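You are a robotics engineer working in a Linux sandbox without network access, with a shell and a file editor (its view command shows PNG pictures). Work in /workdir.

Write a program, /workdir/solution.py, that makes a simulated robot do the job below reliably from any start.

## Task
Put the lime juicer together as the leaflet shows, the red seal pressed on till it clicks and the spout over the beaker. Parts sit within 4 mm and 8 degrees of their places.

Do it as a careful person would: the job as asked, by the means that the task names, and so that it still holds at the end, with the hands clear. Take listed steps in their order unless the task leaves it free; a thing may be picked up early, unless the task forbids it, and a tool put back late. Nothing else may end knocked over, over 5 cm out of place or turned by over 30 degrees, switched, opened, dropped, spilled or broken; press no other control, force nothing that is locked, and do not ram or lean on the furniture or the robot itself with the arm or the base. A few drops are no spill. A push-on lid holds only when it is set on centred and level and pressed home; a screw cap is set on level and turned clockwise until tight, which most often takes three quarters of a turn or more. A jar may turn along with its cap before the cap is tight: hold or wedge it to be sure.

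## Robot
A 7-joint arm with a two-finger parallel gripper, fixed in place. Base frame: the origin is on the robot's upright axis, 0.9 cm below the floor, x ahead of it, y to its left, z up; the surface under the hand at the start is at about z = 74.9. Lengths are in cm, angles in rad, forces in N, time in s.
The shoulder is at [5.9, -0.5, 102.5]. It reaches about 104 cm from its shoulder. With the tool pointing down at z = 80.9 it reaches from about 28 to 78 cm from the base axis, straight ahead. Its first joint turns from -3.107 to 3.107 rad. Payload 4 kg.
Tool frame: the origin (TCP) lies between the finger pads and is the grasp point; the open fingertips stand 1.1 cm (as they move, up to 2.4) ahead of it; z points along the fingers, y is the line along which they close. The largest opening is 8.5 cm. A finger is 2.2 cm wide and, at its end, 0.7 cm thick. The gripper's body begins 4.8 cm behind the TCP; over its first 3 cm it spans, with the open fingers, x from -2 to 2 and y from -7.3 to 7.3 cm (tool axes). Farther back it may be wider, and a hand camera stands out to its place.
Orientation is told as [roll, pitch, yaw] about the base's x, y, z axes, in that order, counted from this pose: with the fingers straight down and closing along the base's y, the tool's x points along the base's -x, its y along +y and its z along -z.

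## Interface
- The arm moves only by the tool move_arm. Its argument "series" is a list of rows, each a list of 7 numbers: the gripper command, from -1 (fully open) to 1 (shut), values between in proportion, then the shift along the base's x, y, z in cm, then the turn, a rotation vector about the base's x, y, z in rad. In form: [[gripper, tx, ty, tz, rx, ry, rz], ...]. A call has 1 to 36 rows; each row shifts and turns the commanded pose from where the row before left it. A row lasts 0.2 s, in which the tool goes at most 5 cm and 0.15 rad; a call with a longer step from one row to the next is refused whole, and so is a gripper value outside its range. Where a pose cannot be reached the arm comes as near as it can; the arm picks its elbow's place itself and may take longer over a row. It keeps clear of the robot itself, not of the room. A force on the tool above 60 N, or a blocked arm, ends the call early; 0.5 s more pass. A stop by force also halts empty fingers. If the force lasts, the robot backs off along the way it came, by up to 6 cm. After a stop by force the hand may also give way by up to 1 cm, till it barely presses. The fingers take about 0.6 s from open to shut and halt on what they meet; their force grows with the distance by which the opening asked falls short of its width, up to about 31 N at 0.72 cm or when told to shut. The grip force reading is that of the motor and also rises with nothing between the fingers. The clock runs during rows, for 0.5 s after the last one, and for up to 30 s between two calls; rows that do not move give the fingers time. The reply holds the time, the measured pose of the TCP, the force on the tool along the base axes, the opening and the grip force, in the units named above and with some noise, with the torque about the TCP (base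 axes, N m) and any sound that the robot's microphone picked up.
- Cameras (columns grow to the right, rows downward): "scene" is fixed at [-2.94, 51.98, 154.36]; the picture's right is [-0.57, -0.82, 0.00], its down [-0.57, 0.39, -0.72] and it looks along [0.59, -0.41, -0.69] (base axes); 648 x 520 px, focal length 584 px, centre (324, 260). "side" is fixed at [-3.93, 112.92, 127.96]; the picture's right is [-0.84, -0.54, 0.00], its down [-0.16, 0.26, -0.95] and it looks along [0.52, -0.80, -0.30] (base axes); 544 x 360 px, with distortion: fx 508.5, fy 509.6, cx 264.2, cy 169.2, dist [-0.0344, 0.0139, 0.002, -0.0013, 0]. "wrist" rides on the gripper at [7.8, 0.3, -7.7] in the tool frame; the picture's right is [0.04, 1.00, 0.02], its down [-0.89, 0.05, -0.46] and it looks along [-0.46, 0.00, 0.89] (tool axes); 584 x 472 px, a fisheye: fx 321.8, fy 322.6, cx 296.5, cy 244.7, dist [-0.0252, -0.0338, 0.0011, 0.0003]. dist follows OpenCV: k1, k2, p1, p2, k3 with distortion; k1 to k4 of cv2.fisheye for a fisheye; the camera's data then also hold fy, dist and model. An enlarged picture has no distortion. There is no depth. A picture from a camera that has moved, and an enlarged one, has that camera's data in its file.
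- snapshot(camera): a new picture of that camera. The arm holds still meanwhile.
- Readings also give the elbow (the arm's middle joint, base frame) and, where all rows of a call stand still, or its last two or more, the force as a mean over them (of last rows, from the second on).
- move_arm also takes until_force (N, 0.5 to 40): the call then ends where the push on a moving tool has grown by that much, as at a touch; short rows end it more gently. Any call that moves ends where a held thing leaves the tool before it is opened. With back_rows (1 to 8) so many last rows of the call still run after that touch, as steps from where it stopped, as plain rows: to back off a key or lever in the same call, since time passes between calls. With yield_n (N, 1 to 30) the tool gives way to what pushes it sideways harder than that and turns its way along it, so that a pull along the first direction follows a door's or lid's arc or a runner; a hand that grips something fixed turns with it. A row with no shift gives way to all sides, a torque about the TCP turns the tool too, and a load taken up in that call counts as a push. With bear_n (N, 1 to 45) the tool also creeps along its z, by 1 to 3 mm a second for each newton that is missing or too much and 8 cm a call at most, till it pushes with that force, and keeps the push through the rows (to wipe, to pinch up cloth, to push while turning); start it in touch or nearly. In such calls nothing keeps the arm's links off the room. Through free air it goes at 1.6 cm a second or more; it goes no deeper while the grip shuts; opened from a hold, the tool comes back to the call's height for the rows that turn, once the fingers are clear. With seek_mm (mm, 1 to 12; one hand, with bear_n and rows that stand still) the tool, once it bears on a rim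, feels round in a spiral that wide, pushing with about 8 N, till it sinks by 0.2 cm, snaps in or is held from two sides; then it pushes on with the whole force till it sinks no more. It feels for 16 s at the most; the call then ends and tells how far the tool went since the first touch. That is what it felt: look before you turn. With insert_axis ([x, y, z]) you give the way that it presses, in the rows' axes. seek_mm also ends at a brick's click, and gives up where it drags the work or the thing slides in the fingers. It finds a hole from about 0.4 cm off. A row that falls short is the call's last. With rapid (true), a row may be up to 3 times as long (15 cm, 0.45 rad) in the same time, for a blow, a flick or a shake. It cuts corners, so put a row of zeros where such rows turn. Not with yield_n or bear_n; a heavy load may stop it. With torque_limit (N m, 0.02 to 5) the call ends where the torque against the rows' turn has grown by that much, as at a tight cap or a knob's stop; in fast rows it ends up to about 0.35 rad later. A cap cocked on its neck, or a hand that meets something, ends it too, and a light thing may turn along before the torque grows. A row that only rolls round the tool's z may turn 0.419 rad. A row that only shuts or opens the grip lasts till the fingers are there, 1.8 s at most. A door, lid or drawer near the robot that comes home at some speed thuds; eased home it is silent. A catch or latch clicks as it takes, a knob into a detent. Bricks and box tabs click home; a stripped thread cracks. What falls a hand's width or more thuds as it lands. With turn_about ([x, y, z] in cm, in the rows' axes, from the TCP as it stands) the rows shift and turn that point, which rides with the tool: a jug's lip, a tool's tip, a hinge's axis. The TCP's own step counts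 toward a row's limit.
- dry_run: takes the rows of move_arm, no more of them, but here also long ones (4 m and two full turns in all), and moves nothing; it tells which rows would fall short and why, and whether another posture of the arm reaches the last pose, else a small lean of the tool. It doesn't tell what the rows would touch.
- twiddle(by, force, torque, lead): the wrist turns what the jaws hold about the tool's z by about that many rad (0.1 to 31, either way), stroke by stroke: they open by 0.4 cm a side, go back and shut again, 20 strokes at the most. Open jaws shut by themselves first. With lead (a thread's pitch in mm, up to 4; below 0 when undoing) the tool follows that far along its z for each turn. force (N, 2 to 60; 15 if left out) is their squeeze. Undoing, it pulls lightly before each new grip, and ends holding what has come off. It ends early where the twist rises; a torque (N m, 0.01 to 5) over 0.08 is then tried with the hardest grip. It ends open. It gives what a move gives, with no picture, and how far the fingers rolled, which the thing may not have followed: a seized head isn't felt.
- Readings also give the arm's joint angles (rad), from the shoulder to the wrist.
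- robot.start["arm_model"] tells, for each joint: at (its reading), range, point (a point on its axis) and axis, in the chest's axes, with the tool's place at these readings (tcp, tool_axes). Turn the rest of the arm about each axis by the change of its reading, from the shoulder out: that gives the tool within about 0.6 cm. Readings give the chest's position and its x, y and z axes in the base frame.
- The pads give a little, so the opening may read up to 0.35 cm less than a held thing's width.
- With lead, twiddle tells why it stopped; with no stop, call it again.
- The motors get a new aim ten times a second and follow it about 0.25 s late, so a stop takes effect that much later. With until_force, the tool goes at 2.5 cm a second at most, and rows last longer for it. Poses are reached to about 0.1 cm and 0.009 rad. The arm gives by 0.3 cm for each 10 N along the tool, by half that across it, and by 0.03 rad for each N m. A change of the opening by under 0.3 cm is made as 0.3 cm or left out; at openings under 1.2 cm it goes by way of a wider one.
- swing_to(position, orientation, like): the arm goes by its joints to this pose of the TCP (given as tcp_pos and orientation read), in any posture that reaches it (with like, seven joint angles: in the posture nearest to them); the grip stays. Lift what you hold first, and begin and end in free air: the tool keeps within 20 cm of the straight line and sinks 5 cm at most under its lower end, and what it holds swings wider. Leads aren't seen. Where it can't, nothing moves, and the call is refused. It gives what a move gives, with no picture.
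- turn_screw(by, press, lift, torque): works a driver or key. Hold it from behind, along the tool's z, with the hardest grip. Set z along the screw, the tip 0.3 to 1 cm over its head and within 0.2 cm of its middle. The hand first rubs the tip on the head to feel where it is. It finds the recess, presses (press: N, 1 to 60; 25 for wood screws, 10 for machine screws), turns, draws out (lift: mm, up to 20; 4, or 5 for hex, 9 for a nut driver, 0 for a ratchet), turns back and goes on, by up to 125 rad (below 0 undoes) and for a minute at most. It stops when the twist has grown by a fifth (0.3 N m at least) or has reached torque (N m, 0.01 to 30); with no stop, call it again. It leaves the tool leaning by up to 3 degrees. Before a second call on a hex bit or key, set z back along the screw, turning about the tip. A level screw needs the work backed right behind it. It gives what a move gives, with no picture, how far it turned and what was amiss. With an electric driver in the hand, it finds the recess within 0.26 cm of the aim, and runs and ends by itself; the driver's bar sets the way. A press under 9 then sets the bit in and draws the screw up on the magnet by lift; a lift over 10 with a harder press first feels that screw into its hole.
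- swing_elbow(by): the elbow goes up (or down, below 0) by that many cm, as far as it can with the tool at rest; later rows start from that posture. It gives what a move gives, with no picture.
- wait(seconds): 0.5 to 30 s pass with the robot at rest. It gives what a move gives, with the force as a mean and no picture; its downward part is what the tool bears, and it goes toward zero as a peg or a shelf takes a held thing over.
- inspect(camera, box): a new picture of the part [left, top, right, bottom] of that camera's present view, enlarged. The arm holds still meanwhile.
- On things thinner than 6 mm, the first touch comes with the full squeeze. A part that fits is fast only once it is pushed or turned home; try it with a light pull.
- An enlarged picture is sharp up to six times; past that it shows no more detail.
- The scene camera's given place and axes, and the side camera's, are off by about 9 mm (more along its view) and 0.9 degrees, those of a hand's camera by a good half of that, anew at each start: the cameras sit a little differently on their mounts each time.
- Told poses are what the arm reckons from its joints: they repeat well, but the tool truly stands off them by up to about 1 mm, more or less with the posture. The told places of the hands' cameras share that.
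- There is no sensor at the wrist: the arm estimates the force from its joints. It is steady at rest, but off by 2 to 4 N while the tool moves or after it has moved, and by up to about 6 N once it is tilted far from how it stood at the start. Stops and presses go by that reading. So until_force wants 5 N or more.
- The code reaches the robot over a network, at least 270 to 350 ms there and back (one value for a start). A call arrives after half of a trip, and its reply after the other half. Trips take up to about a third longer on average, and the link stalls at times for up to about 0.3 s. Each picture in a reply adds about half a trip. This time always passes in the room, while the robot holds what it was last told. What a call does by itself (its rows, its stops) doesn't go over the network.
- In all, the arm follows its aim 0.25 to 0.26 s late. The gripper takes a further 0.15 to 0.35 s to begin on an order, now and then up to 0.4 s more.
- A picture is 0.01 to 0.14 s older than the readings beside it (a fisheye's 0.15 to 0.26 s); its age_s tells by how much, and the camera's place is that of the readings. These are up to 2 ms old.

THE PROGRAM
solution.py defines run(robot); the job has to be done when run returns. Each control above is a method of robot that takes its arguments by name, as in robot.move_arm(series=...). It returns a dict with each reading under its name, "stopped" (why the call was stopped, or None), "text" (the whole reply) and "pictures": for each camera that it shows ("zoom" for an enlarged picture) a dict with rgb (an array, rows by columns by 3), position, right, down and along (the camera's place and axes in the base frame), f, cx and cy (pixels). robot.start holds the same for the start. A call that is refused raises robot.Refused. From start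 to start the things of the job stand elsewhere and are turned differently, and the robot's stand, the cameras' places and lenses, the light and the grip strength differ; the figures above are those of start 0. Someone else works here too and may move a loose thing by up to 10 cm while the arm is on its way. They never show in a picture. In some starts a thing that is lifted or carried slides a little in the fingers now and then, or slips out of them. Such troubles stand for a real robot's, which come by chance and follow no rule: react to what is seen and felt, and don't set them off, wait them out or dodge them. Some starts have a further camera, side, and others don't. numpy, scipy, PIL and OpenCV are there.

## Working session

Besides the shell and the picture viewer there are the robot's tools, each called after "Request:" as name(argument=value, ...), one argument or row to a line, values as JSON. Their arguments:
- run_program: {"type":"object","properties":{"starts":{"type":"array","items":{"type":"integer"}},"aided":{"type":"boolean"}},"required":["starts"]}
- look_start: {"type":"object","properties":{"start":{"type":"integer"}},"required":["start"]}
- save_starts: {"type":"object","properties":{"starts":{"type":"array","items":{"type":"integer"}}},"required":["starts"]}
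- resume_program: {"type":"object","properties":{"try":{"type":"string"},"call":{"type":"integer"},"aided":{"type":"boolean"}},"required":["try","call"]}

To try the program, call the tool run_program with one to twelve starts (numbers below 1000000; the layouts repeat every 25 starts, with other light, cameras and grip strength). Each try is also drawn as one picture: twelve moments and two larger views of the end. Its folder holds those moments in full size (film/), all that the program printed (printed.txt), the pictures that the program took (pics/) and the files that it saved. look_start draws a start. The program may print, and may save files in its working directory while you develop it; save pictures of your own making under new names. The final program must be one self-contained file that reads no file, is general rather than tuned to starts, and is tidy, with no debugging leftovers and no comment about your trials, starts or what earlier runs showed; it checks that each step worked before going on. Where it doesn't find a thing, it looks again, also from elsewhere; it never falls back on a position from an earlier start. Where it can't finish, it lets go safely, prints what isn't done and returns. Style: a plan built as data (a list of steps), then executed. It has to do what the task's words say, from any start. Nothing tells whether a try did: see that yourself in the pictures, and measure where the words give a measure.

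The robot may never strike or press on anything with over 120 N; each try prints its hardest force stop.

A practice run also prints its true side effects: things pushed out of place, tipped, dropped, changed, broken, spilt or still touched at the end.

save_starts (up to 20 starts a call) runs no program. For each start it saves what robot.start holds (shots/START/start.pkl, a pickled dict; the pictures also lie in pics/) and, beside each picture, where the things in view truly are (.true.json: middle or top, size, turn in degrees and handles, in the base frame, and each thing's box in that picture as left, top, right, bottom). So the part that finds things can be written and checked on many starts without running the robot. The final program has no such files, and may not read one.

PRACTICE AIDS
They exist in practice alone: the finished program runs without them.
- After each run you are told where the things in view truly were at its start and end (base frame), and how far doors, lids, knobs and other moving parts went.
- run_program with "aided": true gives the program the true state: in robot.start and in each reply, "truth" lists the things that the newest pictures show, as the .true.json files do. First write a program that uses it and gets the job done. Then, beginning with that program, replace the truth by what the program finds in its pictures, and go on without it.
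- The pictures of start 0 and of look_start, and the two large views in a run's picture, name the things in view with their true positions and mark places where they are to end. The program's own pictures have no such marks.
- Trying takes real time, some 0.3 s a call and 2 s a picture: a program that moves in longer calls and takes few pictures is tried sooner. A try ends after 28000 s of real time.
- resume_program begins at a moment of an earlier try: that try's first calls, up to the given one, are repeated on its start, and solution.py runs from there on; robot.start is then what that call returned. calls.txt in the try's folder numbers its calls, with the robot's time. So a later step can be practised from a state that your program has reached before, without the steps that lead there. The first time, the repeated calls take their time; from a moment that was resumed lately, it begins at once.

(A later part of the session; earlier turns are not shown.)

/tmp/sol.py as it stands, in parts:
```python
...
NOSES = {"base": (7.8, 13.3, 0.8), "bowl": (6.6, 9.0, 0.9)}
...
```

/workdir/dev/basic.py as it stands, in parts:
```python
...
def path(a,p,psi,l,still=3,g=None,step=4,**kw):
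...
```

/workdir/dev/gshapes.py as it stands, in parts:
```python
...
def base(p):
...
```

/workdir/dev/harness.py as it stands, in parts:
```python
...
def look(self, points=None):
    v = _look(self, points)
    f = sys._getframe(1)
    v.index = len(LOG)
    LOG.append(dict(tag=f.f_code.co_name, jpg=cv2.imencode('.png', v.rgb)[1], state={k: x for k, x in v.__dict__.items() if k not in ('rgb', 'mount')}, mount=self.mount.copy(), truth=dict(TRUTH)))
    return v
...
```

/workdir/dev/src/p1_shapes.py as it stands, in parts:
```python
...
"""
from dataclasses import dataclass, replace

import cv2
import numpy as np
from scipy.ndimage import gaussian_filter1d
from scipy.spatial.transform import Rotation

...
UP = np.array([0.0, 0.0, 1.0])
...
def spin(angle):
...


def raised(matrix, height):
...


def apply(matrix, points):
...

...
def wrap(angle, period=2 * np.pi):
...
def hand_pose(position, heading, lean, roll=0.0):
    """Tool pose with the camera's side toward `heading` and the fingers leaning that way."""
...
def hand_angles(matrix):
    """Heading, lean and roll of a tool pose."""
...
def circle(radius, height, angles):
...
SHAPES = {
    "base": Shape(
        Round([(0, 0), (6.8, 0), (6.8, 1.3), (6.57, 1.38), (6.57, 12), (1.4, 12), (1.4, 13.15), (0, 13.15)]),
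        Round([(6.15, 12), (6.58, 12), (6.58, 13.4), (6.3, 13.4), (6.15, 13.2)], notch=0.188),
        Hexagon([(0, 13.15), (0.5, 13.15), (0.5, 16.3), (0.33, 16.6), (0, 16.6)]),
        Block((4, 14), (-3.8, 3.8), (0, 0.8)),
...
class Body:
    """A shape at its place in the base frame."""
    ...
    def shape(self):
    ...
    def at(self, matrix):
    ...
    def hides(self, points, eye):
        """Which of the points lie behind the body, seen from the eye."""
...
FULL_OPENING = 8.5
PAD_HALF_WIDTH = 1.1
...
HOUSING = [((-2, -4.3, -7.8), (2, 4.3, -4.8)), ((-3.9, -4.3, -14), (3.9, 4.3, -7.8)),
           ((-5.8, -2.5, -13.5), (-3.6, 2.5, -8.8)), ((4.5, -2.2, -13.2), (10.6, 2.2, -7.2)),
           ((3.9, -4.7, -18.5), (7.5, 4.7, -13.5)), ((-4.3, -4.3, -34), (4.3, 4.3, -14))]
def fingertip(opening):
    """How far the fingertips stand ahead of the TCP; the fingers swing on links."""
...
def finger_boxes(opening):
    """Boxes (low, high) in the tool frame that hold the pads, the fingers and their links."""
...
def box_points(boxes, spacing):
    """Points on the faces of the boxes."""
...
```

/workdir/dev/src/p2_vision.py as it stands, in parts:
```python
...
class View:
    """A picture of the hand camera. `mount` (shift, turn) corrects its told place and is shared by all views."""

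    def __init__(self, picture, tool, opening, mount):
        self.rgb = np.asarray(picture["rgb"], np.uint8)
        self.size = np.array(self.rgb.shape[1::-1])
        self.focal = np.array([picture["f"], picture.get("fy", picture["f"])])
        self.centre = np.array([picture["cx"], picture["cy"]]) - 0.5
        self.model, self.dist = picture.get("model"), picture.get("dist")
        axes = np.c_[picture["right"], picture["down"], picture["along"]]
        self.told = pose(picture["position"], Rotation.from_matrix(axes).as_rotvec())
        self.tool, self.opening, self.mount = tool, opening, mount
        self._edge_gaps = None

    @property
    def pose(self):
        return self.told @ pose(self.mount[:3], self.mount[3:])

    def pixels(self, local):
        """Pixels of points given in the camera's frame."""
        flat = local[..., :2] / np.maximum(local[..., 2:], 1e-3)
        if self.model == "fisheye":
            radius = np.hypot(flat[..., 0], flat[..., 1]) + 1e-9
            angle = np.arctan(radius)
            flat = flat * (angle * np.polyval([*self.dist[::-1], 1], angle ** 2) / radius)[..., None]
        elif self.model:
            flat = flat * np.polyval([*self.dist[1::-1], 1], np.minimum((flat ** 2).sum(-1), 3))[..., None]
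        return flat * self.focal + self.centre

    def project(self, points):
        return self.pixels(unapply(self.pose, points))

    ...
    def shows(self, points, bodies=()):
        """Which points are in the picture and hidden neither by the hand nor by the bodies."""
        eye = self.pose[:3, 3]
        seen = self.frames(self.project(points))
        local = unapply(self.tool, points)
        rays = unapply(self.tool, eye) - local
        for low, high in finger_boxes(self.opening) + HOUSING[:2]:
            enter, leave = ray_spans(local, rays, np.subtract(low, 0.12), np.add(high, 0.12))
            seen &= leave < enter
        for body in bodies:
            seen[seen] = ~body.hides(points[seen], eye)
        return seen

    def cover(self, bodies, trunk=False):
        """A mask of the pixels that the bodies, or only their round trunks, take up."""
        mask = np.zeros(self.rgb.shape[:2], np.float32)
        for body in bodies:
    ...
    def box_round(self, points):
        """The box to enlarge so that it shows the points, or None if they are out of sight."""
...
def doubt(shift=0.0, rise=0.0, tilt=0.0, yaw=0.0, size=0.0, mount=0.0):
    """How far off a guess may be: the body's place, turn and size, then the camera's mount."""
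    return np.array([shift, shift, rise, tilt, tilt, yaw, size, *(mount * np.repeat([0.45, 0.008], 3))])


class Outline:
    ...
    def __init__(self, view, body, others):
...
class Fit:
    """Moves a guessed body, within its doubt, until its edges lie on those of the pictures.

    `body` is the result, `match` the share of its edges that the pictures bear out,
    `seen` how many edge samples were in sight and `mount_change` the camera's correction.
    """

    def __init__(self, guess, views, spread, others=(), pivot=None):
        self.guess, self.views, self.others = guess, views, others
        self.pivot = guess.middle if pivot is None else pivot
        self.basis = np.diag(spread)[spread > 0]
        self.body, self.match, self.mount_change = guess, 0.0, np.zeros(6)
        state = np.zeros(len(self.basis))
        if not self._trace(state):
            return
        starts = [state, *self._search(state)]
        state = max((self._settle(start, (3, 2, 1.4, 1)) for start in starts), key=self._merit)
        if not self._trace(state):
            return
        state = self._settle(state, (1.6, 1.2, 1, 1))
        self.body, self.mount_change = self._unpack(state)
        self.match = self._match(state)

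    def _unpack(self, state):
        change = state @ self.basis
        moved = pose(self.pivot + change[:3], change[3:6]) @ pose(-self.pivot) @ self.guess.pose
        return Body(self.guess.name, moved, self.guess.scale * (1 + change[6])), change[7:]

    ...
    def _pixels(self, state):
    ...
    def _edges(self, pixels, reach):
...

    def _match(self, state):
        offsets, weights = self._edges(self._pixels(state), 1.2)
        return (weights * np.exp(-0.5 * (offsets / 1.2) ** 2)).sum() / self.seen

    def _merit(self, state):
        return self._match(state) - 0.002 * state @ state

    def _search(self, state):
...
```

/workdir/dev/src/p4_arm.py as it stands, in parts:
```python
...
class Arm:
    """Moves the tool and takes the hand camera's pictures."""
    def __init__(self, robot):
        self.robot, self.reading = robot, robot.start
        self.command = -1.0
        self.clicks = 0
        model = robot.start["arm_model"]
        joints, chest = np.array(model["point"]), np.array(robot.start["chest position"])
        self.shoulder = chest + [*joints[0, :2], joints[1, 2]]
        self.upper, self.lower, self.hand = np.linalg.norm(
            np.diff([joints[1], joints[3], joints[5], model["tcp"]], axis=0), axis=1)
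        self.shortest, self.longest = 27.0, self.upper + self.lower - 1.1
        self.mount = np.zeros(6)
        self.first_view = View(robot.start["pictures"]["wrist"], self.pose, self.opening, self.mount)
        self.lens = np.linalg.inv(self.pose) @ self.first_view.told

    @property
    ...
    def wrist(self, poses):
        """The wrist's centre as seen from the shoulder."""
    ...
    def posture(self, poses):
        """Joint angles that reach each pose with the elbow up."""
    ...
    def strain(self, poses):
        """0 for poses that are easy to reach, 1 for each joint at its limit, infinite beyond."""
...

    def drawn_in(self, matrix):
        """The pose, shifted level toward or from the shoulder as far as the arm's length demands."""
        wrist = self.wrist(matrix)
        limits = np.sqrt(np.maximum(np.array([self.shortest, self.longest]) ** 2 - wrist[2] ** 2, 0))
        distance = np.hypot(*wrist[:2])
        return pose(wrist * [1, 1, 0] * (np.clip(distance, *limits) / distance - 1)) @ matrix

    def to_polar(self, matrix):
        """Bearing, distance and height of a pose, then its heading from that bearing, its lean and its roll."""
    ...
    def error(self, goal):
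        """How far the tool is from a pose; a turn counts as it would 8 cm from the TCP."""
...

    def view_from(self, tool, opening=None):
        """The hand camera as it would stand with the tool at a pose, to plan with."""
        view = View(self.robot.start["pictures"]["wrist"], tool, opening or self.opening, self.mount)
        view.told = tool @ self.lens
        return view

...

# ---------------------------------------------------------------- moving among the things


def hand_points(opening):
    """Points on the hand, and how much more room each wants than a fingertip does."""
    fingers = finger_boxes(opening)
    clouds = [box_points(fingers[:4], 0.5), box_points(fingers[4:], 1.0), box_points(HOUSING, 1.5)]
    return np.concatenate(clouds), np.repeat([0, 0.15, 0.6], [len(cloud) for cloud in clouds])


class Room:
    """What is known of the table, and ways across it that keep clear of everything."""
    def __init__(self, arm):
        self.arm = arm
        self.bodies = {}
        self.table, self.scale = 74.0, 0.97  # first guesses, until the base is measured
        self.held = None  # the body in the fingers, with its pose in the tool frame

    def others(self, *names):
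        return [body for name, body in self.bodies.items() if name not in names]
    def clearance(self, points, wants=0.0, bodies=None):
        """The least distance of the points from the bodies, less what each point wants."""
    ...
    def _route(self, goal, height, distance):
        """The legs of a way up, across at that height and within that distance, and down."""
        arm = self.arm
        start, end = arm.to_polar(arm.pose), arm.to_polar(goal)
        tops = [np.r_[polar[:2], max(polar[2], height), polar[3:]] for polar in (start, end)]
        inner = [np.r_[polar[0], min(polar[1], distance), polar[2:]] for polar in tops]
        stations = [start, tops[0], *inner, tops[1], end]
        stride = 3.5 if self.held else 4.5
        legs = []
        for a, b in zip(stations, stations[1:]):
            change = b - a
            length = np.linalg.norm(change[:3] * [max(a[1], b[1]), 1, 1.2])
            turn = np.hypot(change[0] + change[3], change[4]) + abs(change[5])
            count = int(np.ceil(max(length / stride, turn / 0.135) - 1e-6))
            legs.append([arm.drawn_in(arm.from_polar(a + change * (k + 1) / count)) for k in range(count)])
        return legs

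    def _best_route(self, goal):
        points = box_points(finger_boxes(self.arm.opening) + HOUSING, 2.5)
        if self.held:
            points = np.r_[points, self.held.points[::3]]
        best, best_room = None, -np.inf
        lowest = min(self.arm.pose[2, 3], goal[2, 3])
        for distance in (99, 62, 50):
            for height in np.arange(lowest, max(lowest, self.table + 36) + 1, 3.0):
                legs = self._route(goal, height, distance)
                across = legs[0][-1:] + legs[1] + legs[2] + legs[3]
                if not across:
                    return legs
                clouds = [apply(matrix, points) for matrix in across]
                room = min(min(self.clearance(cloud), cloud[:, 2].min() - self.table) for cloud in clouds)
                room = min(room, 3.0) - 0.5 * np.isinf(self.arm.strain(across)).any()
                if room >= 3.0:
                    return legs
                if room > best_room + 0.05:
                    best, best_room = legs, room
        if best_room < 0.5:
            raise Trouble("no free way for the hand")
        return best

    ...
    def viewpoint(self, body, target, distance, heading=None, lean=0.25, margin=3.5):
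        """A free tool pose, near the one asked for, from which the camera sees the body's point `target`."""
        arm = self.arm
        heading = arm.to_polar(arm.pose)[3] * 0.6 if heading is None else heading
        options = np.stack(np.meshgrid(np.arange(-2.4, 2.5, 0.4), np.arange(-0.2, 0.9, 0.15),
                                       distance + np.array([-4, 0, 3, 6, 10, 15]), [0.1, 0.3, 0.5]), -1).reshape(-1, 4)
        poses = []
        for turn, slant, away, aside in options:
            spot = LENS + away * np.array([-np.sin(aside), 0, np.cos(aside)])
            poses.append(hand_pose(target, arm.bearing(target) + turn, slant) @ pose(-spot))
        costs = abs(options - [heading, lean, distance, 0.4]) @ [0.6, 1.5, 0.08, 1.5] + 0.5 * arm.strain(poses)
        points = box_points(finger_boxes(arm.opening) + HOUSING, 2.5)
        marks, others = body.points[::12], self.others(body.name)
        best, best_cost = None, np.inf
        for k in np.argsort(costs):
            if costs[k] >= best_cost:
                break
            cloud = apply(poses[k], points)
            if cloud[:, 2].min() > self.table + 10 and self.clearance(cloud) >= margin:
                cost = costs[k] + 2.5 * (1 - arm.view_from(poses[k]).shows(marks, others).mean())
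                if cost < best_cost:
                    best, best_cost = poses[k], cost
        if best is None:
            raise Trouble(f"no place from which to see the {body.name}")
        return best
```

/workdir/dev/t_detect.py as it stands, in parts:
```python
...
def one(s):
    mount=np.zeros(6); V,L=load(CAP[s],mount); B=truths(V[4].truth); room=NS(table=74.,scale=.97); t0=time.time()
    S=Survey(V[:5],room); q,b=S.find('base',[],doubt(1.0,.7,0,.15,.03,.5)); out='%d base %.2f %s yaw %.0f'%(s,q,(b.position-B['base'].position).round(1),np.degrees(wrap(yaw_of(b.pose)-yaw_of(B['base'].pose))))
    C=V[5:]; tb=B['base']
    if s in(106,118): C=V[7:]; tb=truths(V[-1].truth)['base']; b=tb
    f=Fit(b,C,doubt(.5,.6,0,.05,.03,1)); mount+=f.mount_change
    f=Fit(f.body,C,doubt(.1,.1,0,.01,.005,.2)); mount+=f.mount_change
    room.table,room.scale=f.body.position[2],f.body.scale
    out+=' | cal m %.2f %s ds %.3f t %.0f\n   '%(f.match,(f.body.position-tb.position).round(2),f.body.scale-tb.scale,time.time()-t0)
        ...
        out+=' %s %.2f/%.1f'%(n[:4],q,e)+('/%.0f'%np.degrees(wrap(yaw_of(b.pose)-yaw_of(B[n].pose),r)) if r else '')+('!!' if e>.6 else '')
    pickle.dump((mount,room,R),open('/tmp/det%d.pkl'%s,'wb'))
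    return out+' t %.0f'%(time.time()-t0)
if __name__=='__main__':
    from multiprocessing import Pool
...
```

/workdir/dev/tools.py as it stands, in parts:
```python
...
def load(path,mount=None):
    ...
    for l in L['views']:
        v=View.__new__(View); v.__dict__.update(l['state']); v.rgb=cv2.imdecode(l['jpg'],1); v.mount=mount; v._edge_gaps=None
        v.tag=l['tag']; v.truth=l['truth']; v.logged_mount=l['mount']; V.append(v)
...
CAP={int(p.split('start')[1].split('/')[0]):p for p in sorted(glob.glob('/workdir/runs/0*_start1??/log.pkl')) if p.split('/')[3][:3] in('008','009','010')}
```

View /tmp/a.png

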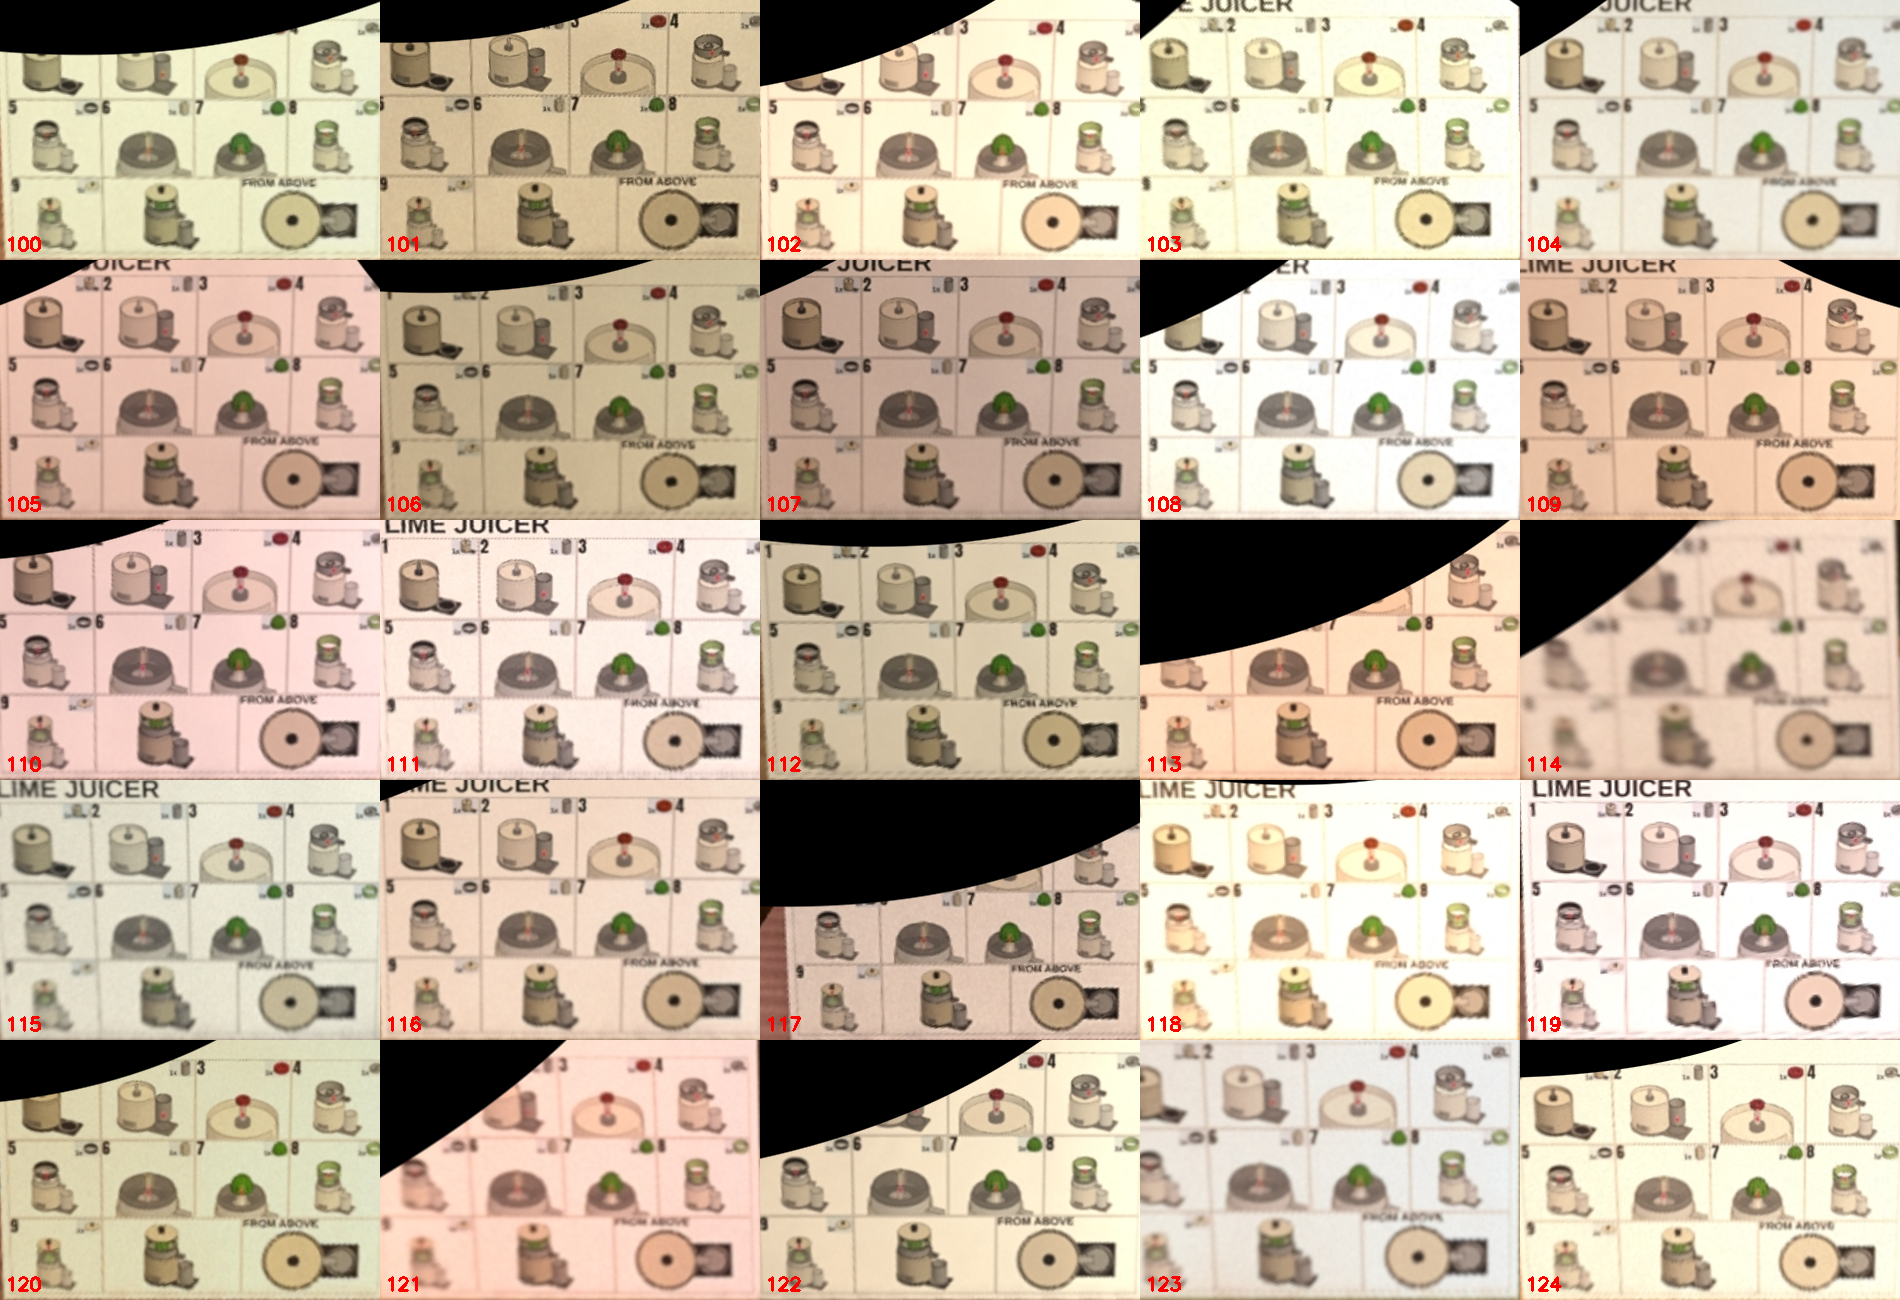

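```bash
cd /workdir && python - <<'EOF'
p='/workdir/dev/src/p2_vision.py'; s=open(p).read()
s=s.replace('''    return np.array([shift, shift, rise, tilt, tilt, yaw, size, *(mount * np.repeat([0.45, 0.008], 3))])''','''    return np.r_[shift * np.ones(2), rise, tilt * np.ones(2), yaw, size, mount * np.repeat([0.45, 0.008], 3)]''')
s=s.replace('''        self.pivot = guess.middle if pivot is None else pivot
        self.basis = np.diag(spread)[spread > 0]
        self.body, self.match, self.mount_change = guess, 0.0, np.zeros(6)
''','''        self.pivot = guess.pose @ pose(UP * guess.height / 2) if pivot is None else pivot
        self.basis = np.diag(spread)[(spread > 0) & ((np.arange(len(spread)) != 5) | (guess.shape.repeat > 0))]
        self.body, self.mount_change = guess, np.zeros(6)
        self.match = self.worst = 0.0
''')
s=s.replace('''        self.match = self._match(state)

''','''        matched = np.split(self._matched(state), np.cumsum([len(o.points) for o in self.outlines[:-1]], dtype=int))
        self.match = sum(map(np.sum, matched)) / self.seen
        self.worst = min((own.sum() + 5) / (o.weights.sum() + 5) for own, o in zip(matched, self.outlines))

''')
s=s.replace('''        moved = pose(self.pivot + change[:3], change[3:6]) @ pose(-self.pivot) @ self.guess.pose''','''        moved = self.pivot @ pose(change[:3], change[3:6]) @ inverse(self.pivot) @ self.guess.pose''')
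s=s.replace('''    def _match(self, state):
        offsets, weights = self._edges(self._pixels(state), 1.2)
        return (weights * np.exp(-0.5 * (offsets / 1.2) ** 2)).sum() / self.seen

    def _merit(self, state):
        return self._match(state) - 0.002 * state @ state
''','''    def _matched(self, state):
        offsets, weights = self._edges(self._pixels(state), 1.2)
        return weights * np.exp(-0.5 * (offsets / 1.2) ** 2)

    def _merit(self, state):
        return self._matched(state).sum() / self.seen - 0.002 * state @ state
''')
s=s.replace('''    `body` is the result, `match` the share of its edges that the pictures bear out,
    `seen` how many edge samples were in sight and `mount_change` the camera's correction.
''','''    `body` is the result, `match` the share of its edges that the pictures bear out (`worst`: that of
    the worst picture), `seen` how many edge samples were in sight and `mount_change` the camera's correction.
''')
s=s.replace('''    def __init__(self, picture, tool, opening, mount):''','''    def __init__(self, picture, mount):''')
s=s.replace('''        self.tool, self.opening, self.mount = tool, opening, mount
''','''        self.mount = mount
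        self.tool = self.opening = self.held = None  # what the hand hides
''')
s=s.replace('''        for body in bodies:
            seen[seen] = ~body.hides(points[seen], eye)
        return seen
''','''        for body in bodies:
            seen[seen] = ~body.hides(points[seen], eye)
        if self.held and self.held.name not in [body.name for body in bodies]:
            column, row = self.project(points[seen]).astype(int).T
            seen[seen] = self.cover([self.held])[row, column] == 0
        return seen
''')
open(p,'w').write(s)

p='/workdir/dev/src/p1_shapes.py'; s=open(p).read()
s=s.replace('''import numpy as np
''','''import numpy as np
from numpy.linalg import inv as inverse
''')
s=s.replace('''    @property
    def middle(self):''','''    @property
    def height(self):
        return self.shape.height * self.scale

    @property
    def top(self):
        return self.points[:, 2].max()

    @property
    def middle(self):''')
open(p,'w').write(s)

p='/workdir/dev/src/p4_arm.py'; s=open(p).read()
s=s.replace('''        self.first_view = View(robot.start["pictures"]["wrist"], self.pose, self.opening, self.mount)
        self.lens = np.linalg.inv(self.pose) @ self.first_view.told
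''','''        self.lens = inverse(self.pose) @ View(robot.start["pictures"]["wrist"], self.mount).told
        self.held = None  # the body in the fingers, with its pose in the tool frame
''')
a=s.index('    def view_from('); b=s.index('# ---------------------------------------------------------------- moving among')
s=s[:a]+'''    def load_at(self, tool):
        """The held body as it stands with the tool at a pose."""
        return self.held and self.held.at(tool @ self.held.pose)

    def view_from(self, tool, picture=None):
        """The hand camera with the tool at a pose; without a picture it serves to plan with."""
        view = View(picture or self.robot.start["pictures"]["wrist"], self.mount)
        if picture is None:
            view.told = tool @ self.lens
        view.tool = view.told @ inverse(self.lens)
        view.opening, view.held = self.opening, self.load_at(view.tool)
        return view

    def look(self, points=None):
        """A new picture, enlarged round the points if there are any."""
        box = None if points is None else self.view_from(self.pose).box_round(points)
        if box is None:
            return self.view_from(self.pose, self.robot.snapshot(camera="wrist")["pictures"]["wrist"])
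        return self.view_from(self.pose, self.robot.inspect(camera="wrist", box=box)["pictures"]["zoom"])


'''+s[b:]
s=s.replace('''        self.held = None  # the body in the fingers, with its pose in the tool frame

    def others''','''
    @property
    def skyline(self):
        """The top of the tallest thing that may be moved."""
        return max([body.top for body in self.others("leaflet")], default=self.table + SHAPES["base"].height)

    def others''')
s=s.replace("3.5 if self.held else 4.5","3.5 if arm.held else 4.5")
s=s.replace('''        points = box_points(finger_boxes(self.arm.opening) + HOUSING, 2.5)
        if self.held:
            points = np.r_[points, self.held.points[::3]]
        best, best_room''','''        points = self.arm.bulk()
        floor = self.table if self.arm.error(raised(goal, (self.arm.pose - goal)[2, 3])) < 6 else self.skyline
        best, best_room''')
s=s.replace("cloud[:, 2].min() - self.table) for cloud in clouds)","cloud[:, 2].min() - floor) for cloud in clouds)")
s=s.replace("max(lowest, self.table + 36) + 1, 3.0)","max(lowest, self.table + 38) + 1, 2.0)")
s=s.replace('''        points = box_points(finger_boxes(arm.opening) + HOUSING, 2.5)
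        marks, others = body.points[::12], self.others(body.name)''','''        points, marks, others = arm.bulk(), body.points[::12], self.others(body.name)''')
s=s.replace("cloud[:, 2].min() > self.table + 10","cloud[:, 2].min() > self.table + 11")
s=s.replace('''    def drawn_in(self''','''    def bulk(self):
        """Points on the hand and on what it holds, in the tool frame."""
        points = box_points(finger_boxes(self.opening) + HOUSING, 2.5)
        return np.r_[points, self.held.points[::3]] if self.held else points

    def forearm(self, tool):
        """Points on the underside of the forearm."""
        swing, lift = self.posture(tool)[0, :2]
        elbow = self.upper * circle(np.sin(lift), np.cos(lift), np.array([swing]))[0]
        line = self.shoulder + np.linspace(elbow, self.wrist(tool), 12)
        return (line[:, None] + np.r_[circle(4.0, -3.0, np.arange(6.0)), [-5 * UP]]).reshape(-1, 3)

    def drawn_in(self''')
open(p,'w').write(s)
p='/workdir/dev/tools.py'; s=open(p).read()
s=s.replace("v=View.__new__(View); v.__dict__.update(l['state']);","v=View.__new__(View); v.held=None; v.__dict__.update(l['state']); v.held=v.held and Body(*v.held);")
open(p,'w').write(s)
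p='/workdir/dev/harness.py'; s=open(p).read()
s=s.replace("state={k: x for k, x in v.__dict__.items() if k not in ('rgb', 'mount')}","state={k: (x and (x.name, x.pose, x.scale)) if k == 'held' else x for k, x in v.__dict__.items() if k not in ('rgb', 'mount')}")
open(p,'w').write(s)
EOF
cat runs/009_start103/debug.txt | cut -c1-260 | head -30; python - <<'EOF'
import pickle,glob,numpy as np
P=np.array([pickle.load(open(f,'rb'))['tcp_pos']+pickle.load(open(f,'rb'))['orientation'] for f in glob.glob('/workdir/shots/*/start.pkl')]); print(P.min(0),P.max(0))
EOF
```

```text
   #1 move_ 1  t 0.9 [ 40.87 -21.   112.05] F [ 1.1 -1.  -0.4] w 8.52 q3 0.461
   #2 swing 0  t 9.1 [ 40.87 -35.81 114.03] F [-0.1 -2.4  1.4] w 8.52 q3 0.079
   #3 move_ 3  t 10.5 [ 40.78 -35.96 114.  ] F [ 0.8 -3.3  1.3] w 8.52 q3 0.08
   #5 move_ 8  t 13.4 [ 59.59 -19.51 113.95] F [-0.6 -3.4  1.7] w 8.52 q3 -0.159
   #7 move_ 8  t 16.4 [ 45.99  -0.05 114.02] F [-0.1 -2.6  2.4] w 8.52 q3 -0.298
   #9 move_ 8  t 19.3 [ 59.61  19.66 114.04] F [ 0.  -3.   2.7] w 8.52 q3 -0.489
   #11 move_ 8  t 22.2 [ 38.18  29.94 113.98] F [-0.  -3.4  2.1] w 8.52 q3 -0.656
VIEW 0 0.3 36 [ -0.19  61.44 109.48  -0.     0.25   0.  ] 0.05852770805358887
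   #13 move_ 16  t 26.8 [ 66.4  -11.55 109.44] F [-0.9 -1.8  2.8] w 8.52 q3 -0.262
VIEW -1.0 0.55 30 [ -0.13  55.51 103.23  -0.86   0.55   0.  ] 0.058052778244018555
   #15 move_ 9  t 30.0 [ 60.99  -7.18 103.31] F [ 1.  -2.1  1.8] w 8.52 q3 0.199
VIEW -2.0 0.1 17 [-0.18 58.76 91.25 -2.01  0.1   0.  ] 0.05845522880554199
   #17 move_ 12  t 33.8 [ 63.91 -10.36  91.15] F [-0.5 -1.8  1.6] w 8.52 q3 0.291
VIEW 0 -0.05 17 [-0.19 58.89 91.27 -0.   -0.05  0.  ] 0.057152748107910156
   #19 move_ 17  t 38.6 [ 63.91 -10.93  91.28] F [ 0.4 -3.1  2.6] w 8.52 q3 -0.229
VIEW 1.0 0.55 19 [-0.24 55.87 92.24  0.85  0.55  0.  ] 0.05732083320617676
   #21 move_ 10  t 42.0 [ 60.29 -13.07  92.23] F [-0.5 -2.8  3.7] w 8.52 q3 -0.805
VIEW 2.0 0 30 [ -0.07  55.86 102.36   1.88  -0.05   0.  ] 0.06151461601257324
   #23 move_ 12  t 45.8 [ 61.79  -3.85 102.4 ] F [-0.5 -2.8  1.8] w 8.52 q3 -0.817
[ 2.058e+01 -3.720e+01  1.035e+02 -2.000e-03 -2.000e-03 -2.000e-03] [5.2730e+01 3.3670e+01 1.1384e+02 2.0000e-03 2.0000e-03 4.0000e-03]
```

```bash
cd /workdir && cat > dev/src/p5_plan.py <<'EOF'


# ---------------------------------------------------------------- the plan


@dataclass(frozen=True)
class Grip:
    """Where the fingers pinch a part, in the measures of its shape."""

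    width: float         # of what lies between the pads
    low: float           # height of the fingertips
    high: float          # top of what is pinched
    offset: float = 0.0  # from the part's axis, if its wall is pinched
    cost: float = 0.0


@dataclass(frozen=True)
class Step:
    """One picture of the leaflet: a part and its seat, in the measures of the base."""

    part: str
    onto: str
    seat: tuple          # where the part's foot ends up
    depth: float         # how far above its seat the part first meets what guides it
    grips: tuple
    period: float = 0.0  # the turn after which it fits again; 0 if it fits any way round
    clicks: bool = False


PLAN = [
    Step("beaker", "base", (10.2, 0, 0.8), 0.8, (Grip(5.6, 5.6, 8.5), Grip(5.6, 6.6, 8.5, cost=0.3))),
    Step("seal", "base", (0, 0, 13.2), 3.4, (Grip(2.6, 0.15, 0.85),), clicks=True),
    Step("bowl", "base", (0, 0, 12.0), 2.2, (Grip(3.7, 0.75, 2.6), Grip(0.3, 2.2, 4.2, 5.85, 2.0)), 2 * np.pi),
    Step("sieve", "bowl", (0, 0, 14.5), 1.7, (Grip(0.25, 2.15, 3.1, 5.43),)),
    Step("coupling", "base", (0, 0, 14.1), 2.5, (Grip(2.0, 1.3, 3.0),), np.pi / 3),
    Step("cone", "coupling", (0, 0, 15.0), 2.3, (Grip(5.6, 0.15, 1.1),), np.pi / 6),
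    Step("guard", "sieve", (0, 0, 16.5), 1.1, (Grip(0.3, 2.8, 4.9, 5.85),)),
    Step("lid", "guard", (0, 0, 20.85), 0.65, (Grip(2.6, 1.8, 3.4),)),
]


# ---------------------------------------------------------------- choosing a grasp

SPARES = (2.0, 1.2, 0.7)  # by how much the fingers may open wider than a part; the first is liked best


@dataclass
class Reach:
    """A way to have the hand on a part: which way round the part counts, and how wide the fingers open."""

    cost: float = np.inf
    turn: float = 0.0
    opening: float = FULL_OPENING


@dataclass
class Grasp:
    grip: Grip
    hold: np.ndarray  # the tool in the part's frame
    pick: Reach
    place: Reach
    cost: float


def hold_on(grip, scale, heading, lean, side):
    """The tool in the part's frame, with the pinched place in the middle of the pads' overlap."""
    tool = hand_pose((0, 0, 0), 0, lean)
    tip = fingertip(grip.width * scale)
    pad = apply(tool, box_points([((-PAD_HALF_WIDTH, 0, tip - 3.7), (PAD_HALF_WIDTH, 0, tip))], 0.1))
    lift = grip.low * scale - pad[:, 2].min()
    middle = pad[pad[:, 2] + lift <= grip.high * scale].mean(0)
    return spin(heading) @ pose((-middle[0], side * grip.offset * scale, lift)) @ tool


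def best_reach(room, body, grip, hold, period, budget=np.inf):
    """The easiest way round to have the hand on the body, coming from straight above."""
    arm, others = room.arm, room.others(body.name)
    turns = np.arange(0, 2 * np.pi - 0.01, period or np.pi / 12)
    tools = np.array([body.pose @ spin(turn) @ hold for turn in turns])
    twists = np.array([arm.to_polar(tool)[3] for tool in tools])
    costs = np.maximum(arm.strain(tools), arm.strain(raised(tools, 7))) + 0.1 * twists ** 2
    best = Reach(budget)
    for k in np.argsort(costs):
        if costs[k] >= best.cost:
            break
        if room.clearance(arm.forearm(tools[k])) < 2:
            continue
        for spare in SPARES:
            opening = round(min(grip.width * body.scale + spare, FULL_OPENING), 1)
            points, wants = hand_points(opening)
            cloud = apply(tools[k], points)
            free = room.clearance(cloud, wants, others)
            cost = costs[k] + 0.3 / spare + 0.3 / np.clip(free, 0.01, 1.2)
            if cost < best.cost and free > 0.2 and room.clearance(cloud, wants, [body]) > 0.05:
                best = Reach(cost, turns[k], opening)
            if free > 1.2:
                break
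    return best if best.cost < budget else Reach()


def best_grasp(room, step, part, goal=None):
    """The easiest grasp that lifts the part and, if there is a goal, also sets it down there; or None."""
    headings = np.pi / 2 + np.arange(0, step.period - 1.1, np.pi / 12) if step.period > np.pi else [np.pi / 2]
    options = [(grip.cost + 5 * lean ** 2 + abs(lean), grip, heading, lean, side)
               for grip in step.grips for heading in headings for lean in np.arange(-4, 11) * 0.075
               for side in ((1, -1) if grip.offset else (0,))]
    best = None
    for cost, grip, heading, lean, side in sorted(options, key=lambda option: option[0]):
        if part.name in NOSES:
            cost += 1.2 * max(abs(wrap(heading)) - 1.2, 0)  # the camera should see the spout
        budget = (best.cost if best else 30) - cost
        if budget < 0.4:
            continue
        hold = hold_on(grip, part.scale, heading, lean, side)
        pick = best_reach(room, part, grip, hold, step.period, budget)
        if pick.cost < budget:
            place = Reach(0) if goal is None else best_reach(room, part.at(goal), grip, hold, step.period,
                                                             budget - pick.cost)
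            if place.cost < np.inf:
                best = Grasp(grip, hold, pick, place, cost + pick.cost + place.cost)
    return best
EOF
python - <<'EOF'
p='/workdir/dev/src/p4_arm.py'; s=open(p).read()
s=s.replace("def hand_points(opening):","@cache\ndef hand_points(opening):")
open(p,'w').write(s)
p='/workdir/dev/src/p1_shapes.py'; s=open(p).read()
s=s.replace("from dataclasses import dataclass, replace\n","from dataclasses import dataclass, replace\nfrom functools import cache\n")
open(p,'w').write(s)
EOF
cat > dev/t_grasp.py <<'EOF'
import sys; sys.path.insert(0,'/workdir/dev')
from tools import *
from types import SimpleNamespace as NS
def one(s):
    mount,r,R=pickle.load(open('/tmp/det%d.pkl'%s,'rb'))
    arm=Arm(NS(start=pickle.load(open('/workdir/shots/%d/start.pkl'%(s-100),'rb')))); room=Room(arm); room.bodies=R; room.table=r.table; room.scale=r.scale
    out='%d'%s; t0=time.time()
    for st in PLAN:
        p=R[st.part]; goal=R['base'].pose@pose(np.array(st.seat)*r.scale)
        g=best_grasp(room,st,p,goal); tag=''
        if g is None: g=best_grasp(room,st,p); tag='RELAY'
        if g is None: out+=' %s NONE'%st.part
        else: out+=' | %s%s %.1f l%.2f h%.1f,%.1f o%.1f'%(st.part[:3],tag,g.cost,hand_angles(g.hold)[1],arm.to_polar(p.pose@spin(g.pick.turn)@g.hold)[3],arm.to_polar(goal@spin(g.place.turn)@g.hold)[3],g.pick.opening-g.grip.width*r.scale)+('*' if g.grip.cost else '')
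        R[st.part]=p.at(goal)
    return out+' t%.0f'%(time.time()-t0)
if __name__=='__main__':
    from multiprocessing import Pool
    for o in Pool(2).imap(one,[int(a) for a in sys.argv[1:]] or sorted(CAP)): print(o.replace('l0.00 ','').replace('l-0.00 ','').replace(' o2.0',''),flush=True)
EOF
OMP_NUM_THREADS=1 OPENBLAS_NUM_THREADS=1 python dev/t_grasp.py
```

```text
100 | bea 1.2 l-0.08 h0.3,1.6 | sea 0.8 h-0.1,-0.0 | bow 1.0 h0.6,1.0 | sie 1.0 h0.0,-0.2 | cou 1.0 h-0.2,0.5 | con 1.4 h-0.1,-0.0 | gua 1.1 l0.08 h1.0,0.1 | lid 1.1 l0.15 h0.1,-0.0 t2
101 | bea 1.4 l0.08 h-0.1,0.0* | sea 1.0 l-0.08 h-0.0,0.0 | bow 1.6 h0.8,-1.6 | sie 1.0 h0.0,-0.1 | cou 1.0 h-0.7,-0.5 | con 1.3 h0.1,0.0 | gua 0.8 h-0.1,-0.1 | lid 0.8 h-0.1,0.0 t3
102 | bea 1.2 h0.0,1.8 | sea 1.0 l0.08 h0.1,-0.1 | bow 1.4 l0.15 h0.3,0.7 | sie 1.0 h0.1,-0.0 | cou 0.9 h-0.3,0.4 | con 1.8 l-0.15 h-0.7,-0.1 | gua 0.8 h-0.0,-0.0 | lid 0.8 h-0.0,-0.1 t3
103 | bea 0.9 h-0.1,1.2 | sea 0.9 h-0.3,0.0 | bow 7.4 l0.60 h0.5,-1.3* | sie 1.0 h0.1,-0.1 | cou 0.9 h0.1,-0.2 | con 1.4 h0.0,-0.2 | gua 0.8 h0.1,-0.1 | lid 1.3 l0.23 h-0.1,0.0 t3
104 | bea 0.9 h-0.1,-1.2 | sea 0.9 h0.0,0.0 | bowRELAY 1.9 l0.30 h0.2,-2.9 | sie 1.0 h0.1,0.1 | cou 1.0 h-0.8,0.3 | con 2.6 l0.38 h0.3,-0.3 | gua 0.8 h0.0,-0.2 | lid 0.9 l0.08 h0.1,0.0 t3
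105 | bea 1.3 l0.08 h0.1,-0.7 | sea 0.8 h0.0,0.0 | bow 1.5 l0.15 h0.6,-1.6 | sie 1.0 h-0.0,0.1 | cou 0.9 h-0.4,-0.3 | con 1.5 l-0.08 h-0.1,0.3 | gua 0.8 h0.1,-0.2 | lid 0.9 l0.08 h-0.0,0.0 t3
106 | bea 1.0 h0.1,-1.3 | sea 0.9 h0.6,0.1 | bow 1.0 h0.3,-1.3 | sie 1.0 h-0.0,-0.0 | cou 0.9 h-0.5,0.1 | con 1.3 h-0.1,0.1 | gua 2.0 l0.38 h-0.4,-0.1 | lid 0.8 h0.0,0.1 t3
107 | bea 1.1 h-0.1,-1.7 | sea 1.1 l0.08 h1.1,-0.0 | bow 1.3 h-0.2,-0.3 | sie 1.0 h-0.1,0.0 | cou 0.9 h-0.4,-0.3 | con 1.4 l-0.08 h0.2,0.2 | gua 0.8 h0.1,0.1 | lid 0.8 h-0.1,-0.0 t3
108 | bea 1.1 h0.1,-1.6 | sea 0.9 h0.0,0.0 | bow 1.9 h1.9,-2.1 | sie 2.4 l0.45 h0.3,-0.1 | cou 1.9 l0.15 h0.8,-0.2 | con 1.4 h0.2,-0.2 | gua 0.8 h0.0,0.1 | lid 0.8 h0.0,0.0 t3
109 | bea 1.4 l0.23 h0.7,0.5 | sea 1.0 l0.08 h-0.1,-0.1 | bow 5.9 l0.45 h0.4,1.7* | sie 1.0 h0.0,0.6 | cou 1.2 l0.08 h0.9,0.1 | con 1.5 l0.08 h-0.3,0.1 | gua 0.9 h0.1,-0.8 | lid 1.2 l0.15 h0.9,-0.1 t3
110 | bea 0.9 h-0.0,1.0 | sea 0.8 h0.1,-0.1 | bow 0.8 h0.2,0.1 | sie 1.0 h0.0,-0.0 | cou 1.0 h-0.4,-0.4 | con 1.4 h-0.1,0.1 | gua 0.8 h-0.0,-0.0 | lid 3.2 l0.53 h-0.0,-0.1 t2
111 | bea 1.1 h0.1,-1.7 | sea 0.9 h-0.1,-0.1 | bow 2.1 h-1.5,0.2 | sie 0.9 h0.0,0.1 | cou 1.0 h0.0,-0.3 | con 1.6 l-0.15 h-0.1,0.2 | gua 0.8 h-0.1,0.1 | lid 0.8 h0.1,-0.1 t3
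112 | bea 0.8 h-0.1,-0.7 | sea 1.0 h-1.0,0.0 | bow 1.4 h-1.0,0.8 | sie 0.9 h0.1,0.1 | cou 0.9 h-0.5,-0.3 | con 1.4 h-0.1,-0.3 | gua 0.8 h-0.0,-0.1 | lid 0.8 h-0.1,0.0 t3
113 | bea 1.1 h0.1,-1.6 | sea 0.9 h-0.1,0.1 | bow 1.6 h1.9,-1.8 | sie 1.0 h0.0,-0.1 | cou 0.9 h-0.3,-0.2 | con 1.5 l-0.08 h0.6,-0.2 | gua 0.8 h0.1,-0.0 | lid 0.8 h0.1,0.1 t3
114 | bea 1.3 l0.23 h-0.0,-0.7 | sea 1.3 l0.15 h-1.1,-0.1 | bow 6.5 l-0.23 h-0.9,2.5* | sie 2.2 l0.38 h-0.4,-0.0 | cou 1.5 l0.23 h1.0,-0.3 | con 1.9 l0.15 h0.9,0.2 | gua 1.2 l0.15 h0.0,0.6 | lid 1.6 l0.30 h0.4,-0.1 t3
115 | bea 1.0 h-0.1,-1.2 | sea 4.0 l0.60 h-1.0,-0.6 | bow 1.0 h0.8,-1.1 | sie 1.0 h0.1,0.0 | cou 1.1 l-0.08 h-0.1,0.2 | con 1.4 h0.3,0.2 | gua 0.8 h0.3,0.0 | lid 1.1 l0.15 h0.0,-0.1 t3
116 | bea 1.3 l0.08 h-0.0,0.0* | sea 3.0 l0.08 h-2.5,0.0 | bow 1.4 h-0.2,1.8 | sie 1.4 l0.15 h0.7,-0.1 | cou 1.0 h0.4,-0.5 | con 1.4 h0.1,0.0 | gua 0.8 h0.0,0.1 | lid 0.8 h-0.1,0.0 t4
117 | bea 2.5 l0.23 h-0.9,1.3 | sea 1.6 l0.15 h-1.3,0.1 | bow 2.3 l0.22 h1.3,-1.2 | sie 1.2 l0.15 h0.0,0.6 | cou 1.4 l0.15 h-0.2,0.1 | con 2.0 l0.15 h-1.0,0.1 | gua 1.2 l0.15 h-0.1,-0.6 | lid 1.6 l0.30 h-0.0,0.1 t3
118 | bea 1.1 l0.08 h0.1,0.6 | sea 1.0 h1.0,-0.1 | bow 0.9 h0.2,-0.3 | sie 1.0 h-0.4,0.0 | cou 1.1 l0.08 h0.2,0.2 | con 1.3 h-0.2,0.2 | gua 0.8 h0.1,0.0 | lid 0.9 l0.08 h-0.1,-0.1 t3
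119 | bea 1.2 l-0.08 h0.1,1.7 | sea 0.9 h-0.3,-0.0 | bow 1.1 l0.07 h-0.3,1.0 | sie 1.0 h0.1,0.4 | cou 1.4 l-0.08 h0.0,-1.6 | con 1.5 h-0.1,-0.0 | gua 0.8 h0.0,-0.5 | lid 1.1 l0.15 h-0.0,-0.0 t2
120 | bea 1.2 l0.15 h0.1,0.3 | sea 0.9 h-0.0,-0.0 | bow 2.4 l0.30 h-0.3,-1.3 | sie 1.0 h-0.0,-0.1 | cou 0.9 h0.2,-0.3 | con 1.4 h0.2,0.3 | gua 0.8 h-0.3,0.1 | lid 0.8 h0.1,-0.0 t3
121 | bea 1.5 l0.08 h-0.1,0.6 | sea 0.9 h0.1,-0.1 | bow 1.0 h-0.7,1.0 | sie 1.0 h0.7,0.1 | cou 0.9 h-0.2,0.2 | con 1.3 h0.1,0.2 | gua 1.6 l0.30 h-0.3,0.0 | lid 1.0 l0.08 h0.1,-0.1 t2
122 | bea 1.4 l0.15 h0.0,1.5 | sea 0.9 h0.2,0.0 | bow 1.3 h1.3,-1.5 | sie 1.0 h0.0,-0.0 | cou 1.1 h-1.4,0.0 | con 1.5 h0.5,0.0 | gua 1.8 l0.30 h-0.4,-0.1 | lid 0.8 h-0.0,0.0 t3
123 | bea 0.9 h0.0,-0.9 | sea 1.0 l-0.08 h0.1,-0.0 | bow 1.4 h1.4,-1.6 | sie 1.0 h-0.1,0.1 | cou 1.0 h0.2,0.5 | con 1.4 h0.2,-0.0 | gua 0.8 h-0.1,0.1 | lid 0.8 h-0.0,-0.0 t3
124 | bea 1.5 l0.15 h-1.1,0.1* | sea 0.9 h0.1,0.1 | bow 1.5 h0.9,1.9 | sie 1.0 h-0.1,-0.0 | cou 0.9 h-0.3,-0.5 | con 1.5 l-0.08 h-0.2,0.1 | gua 1.8 l0.30 h0.4,-0.0 | lid 0.9 h-0.1,0.1 t3
```

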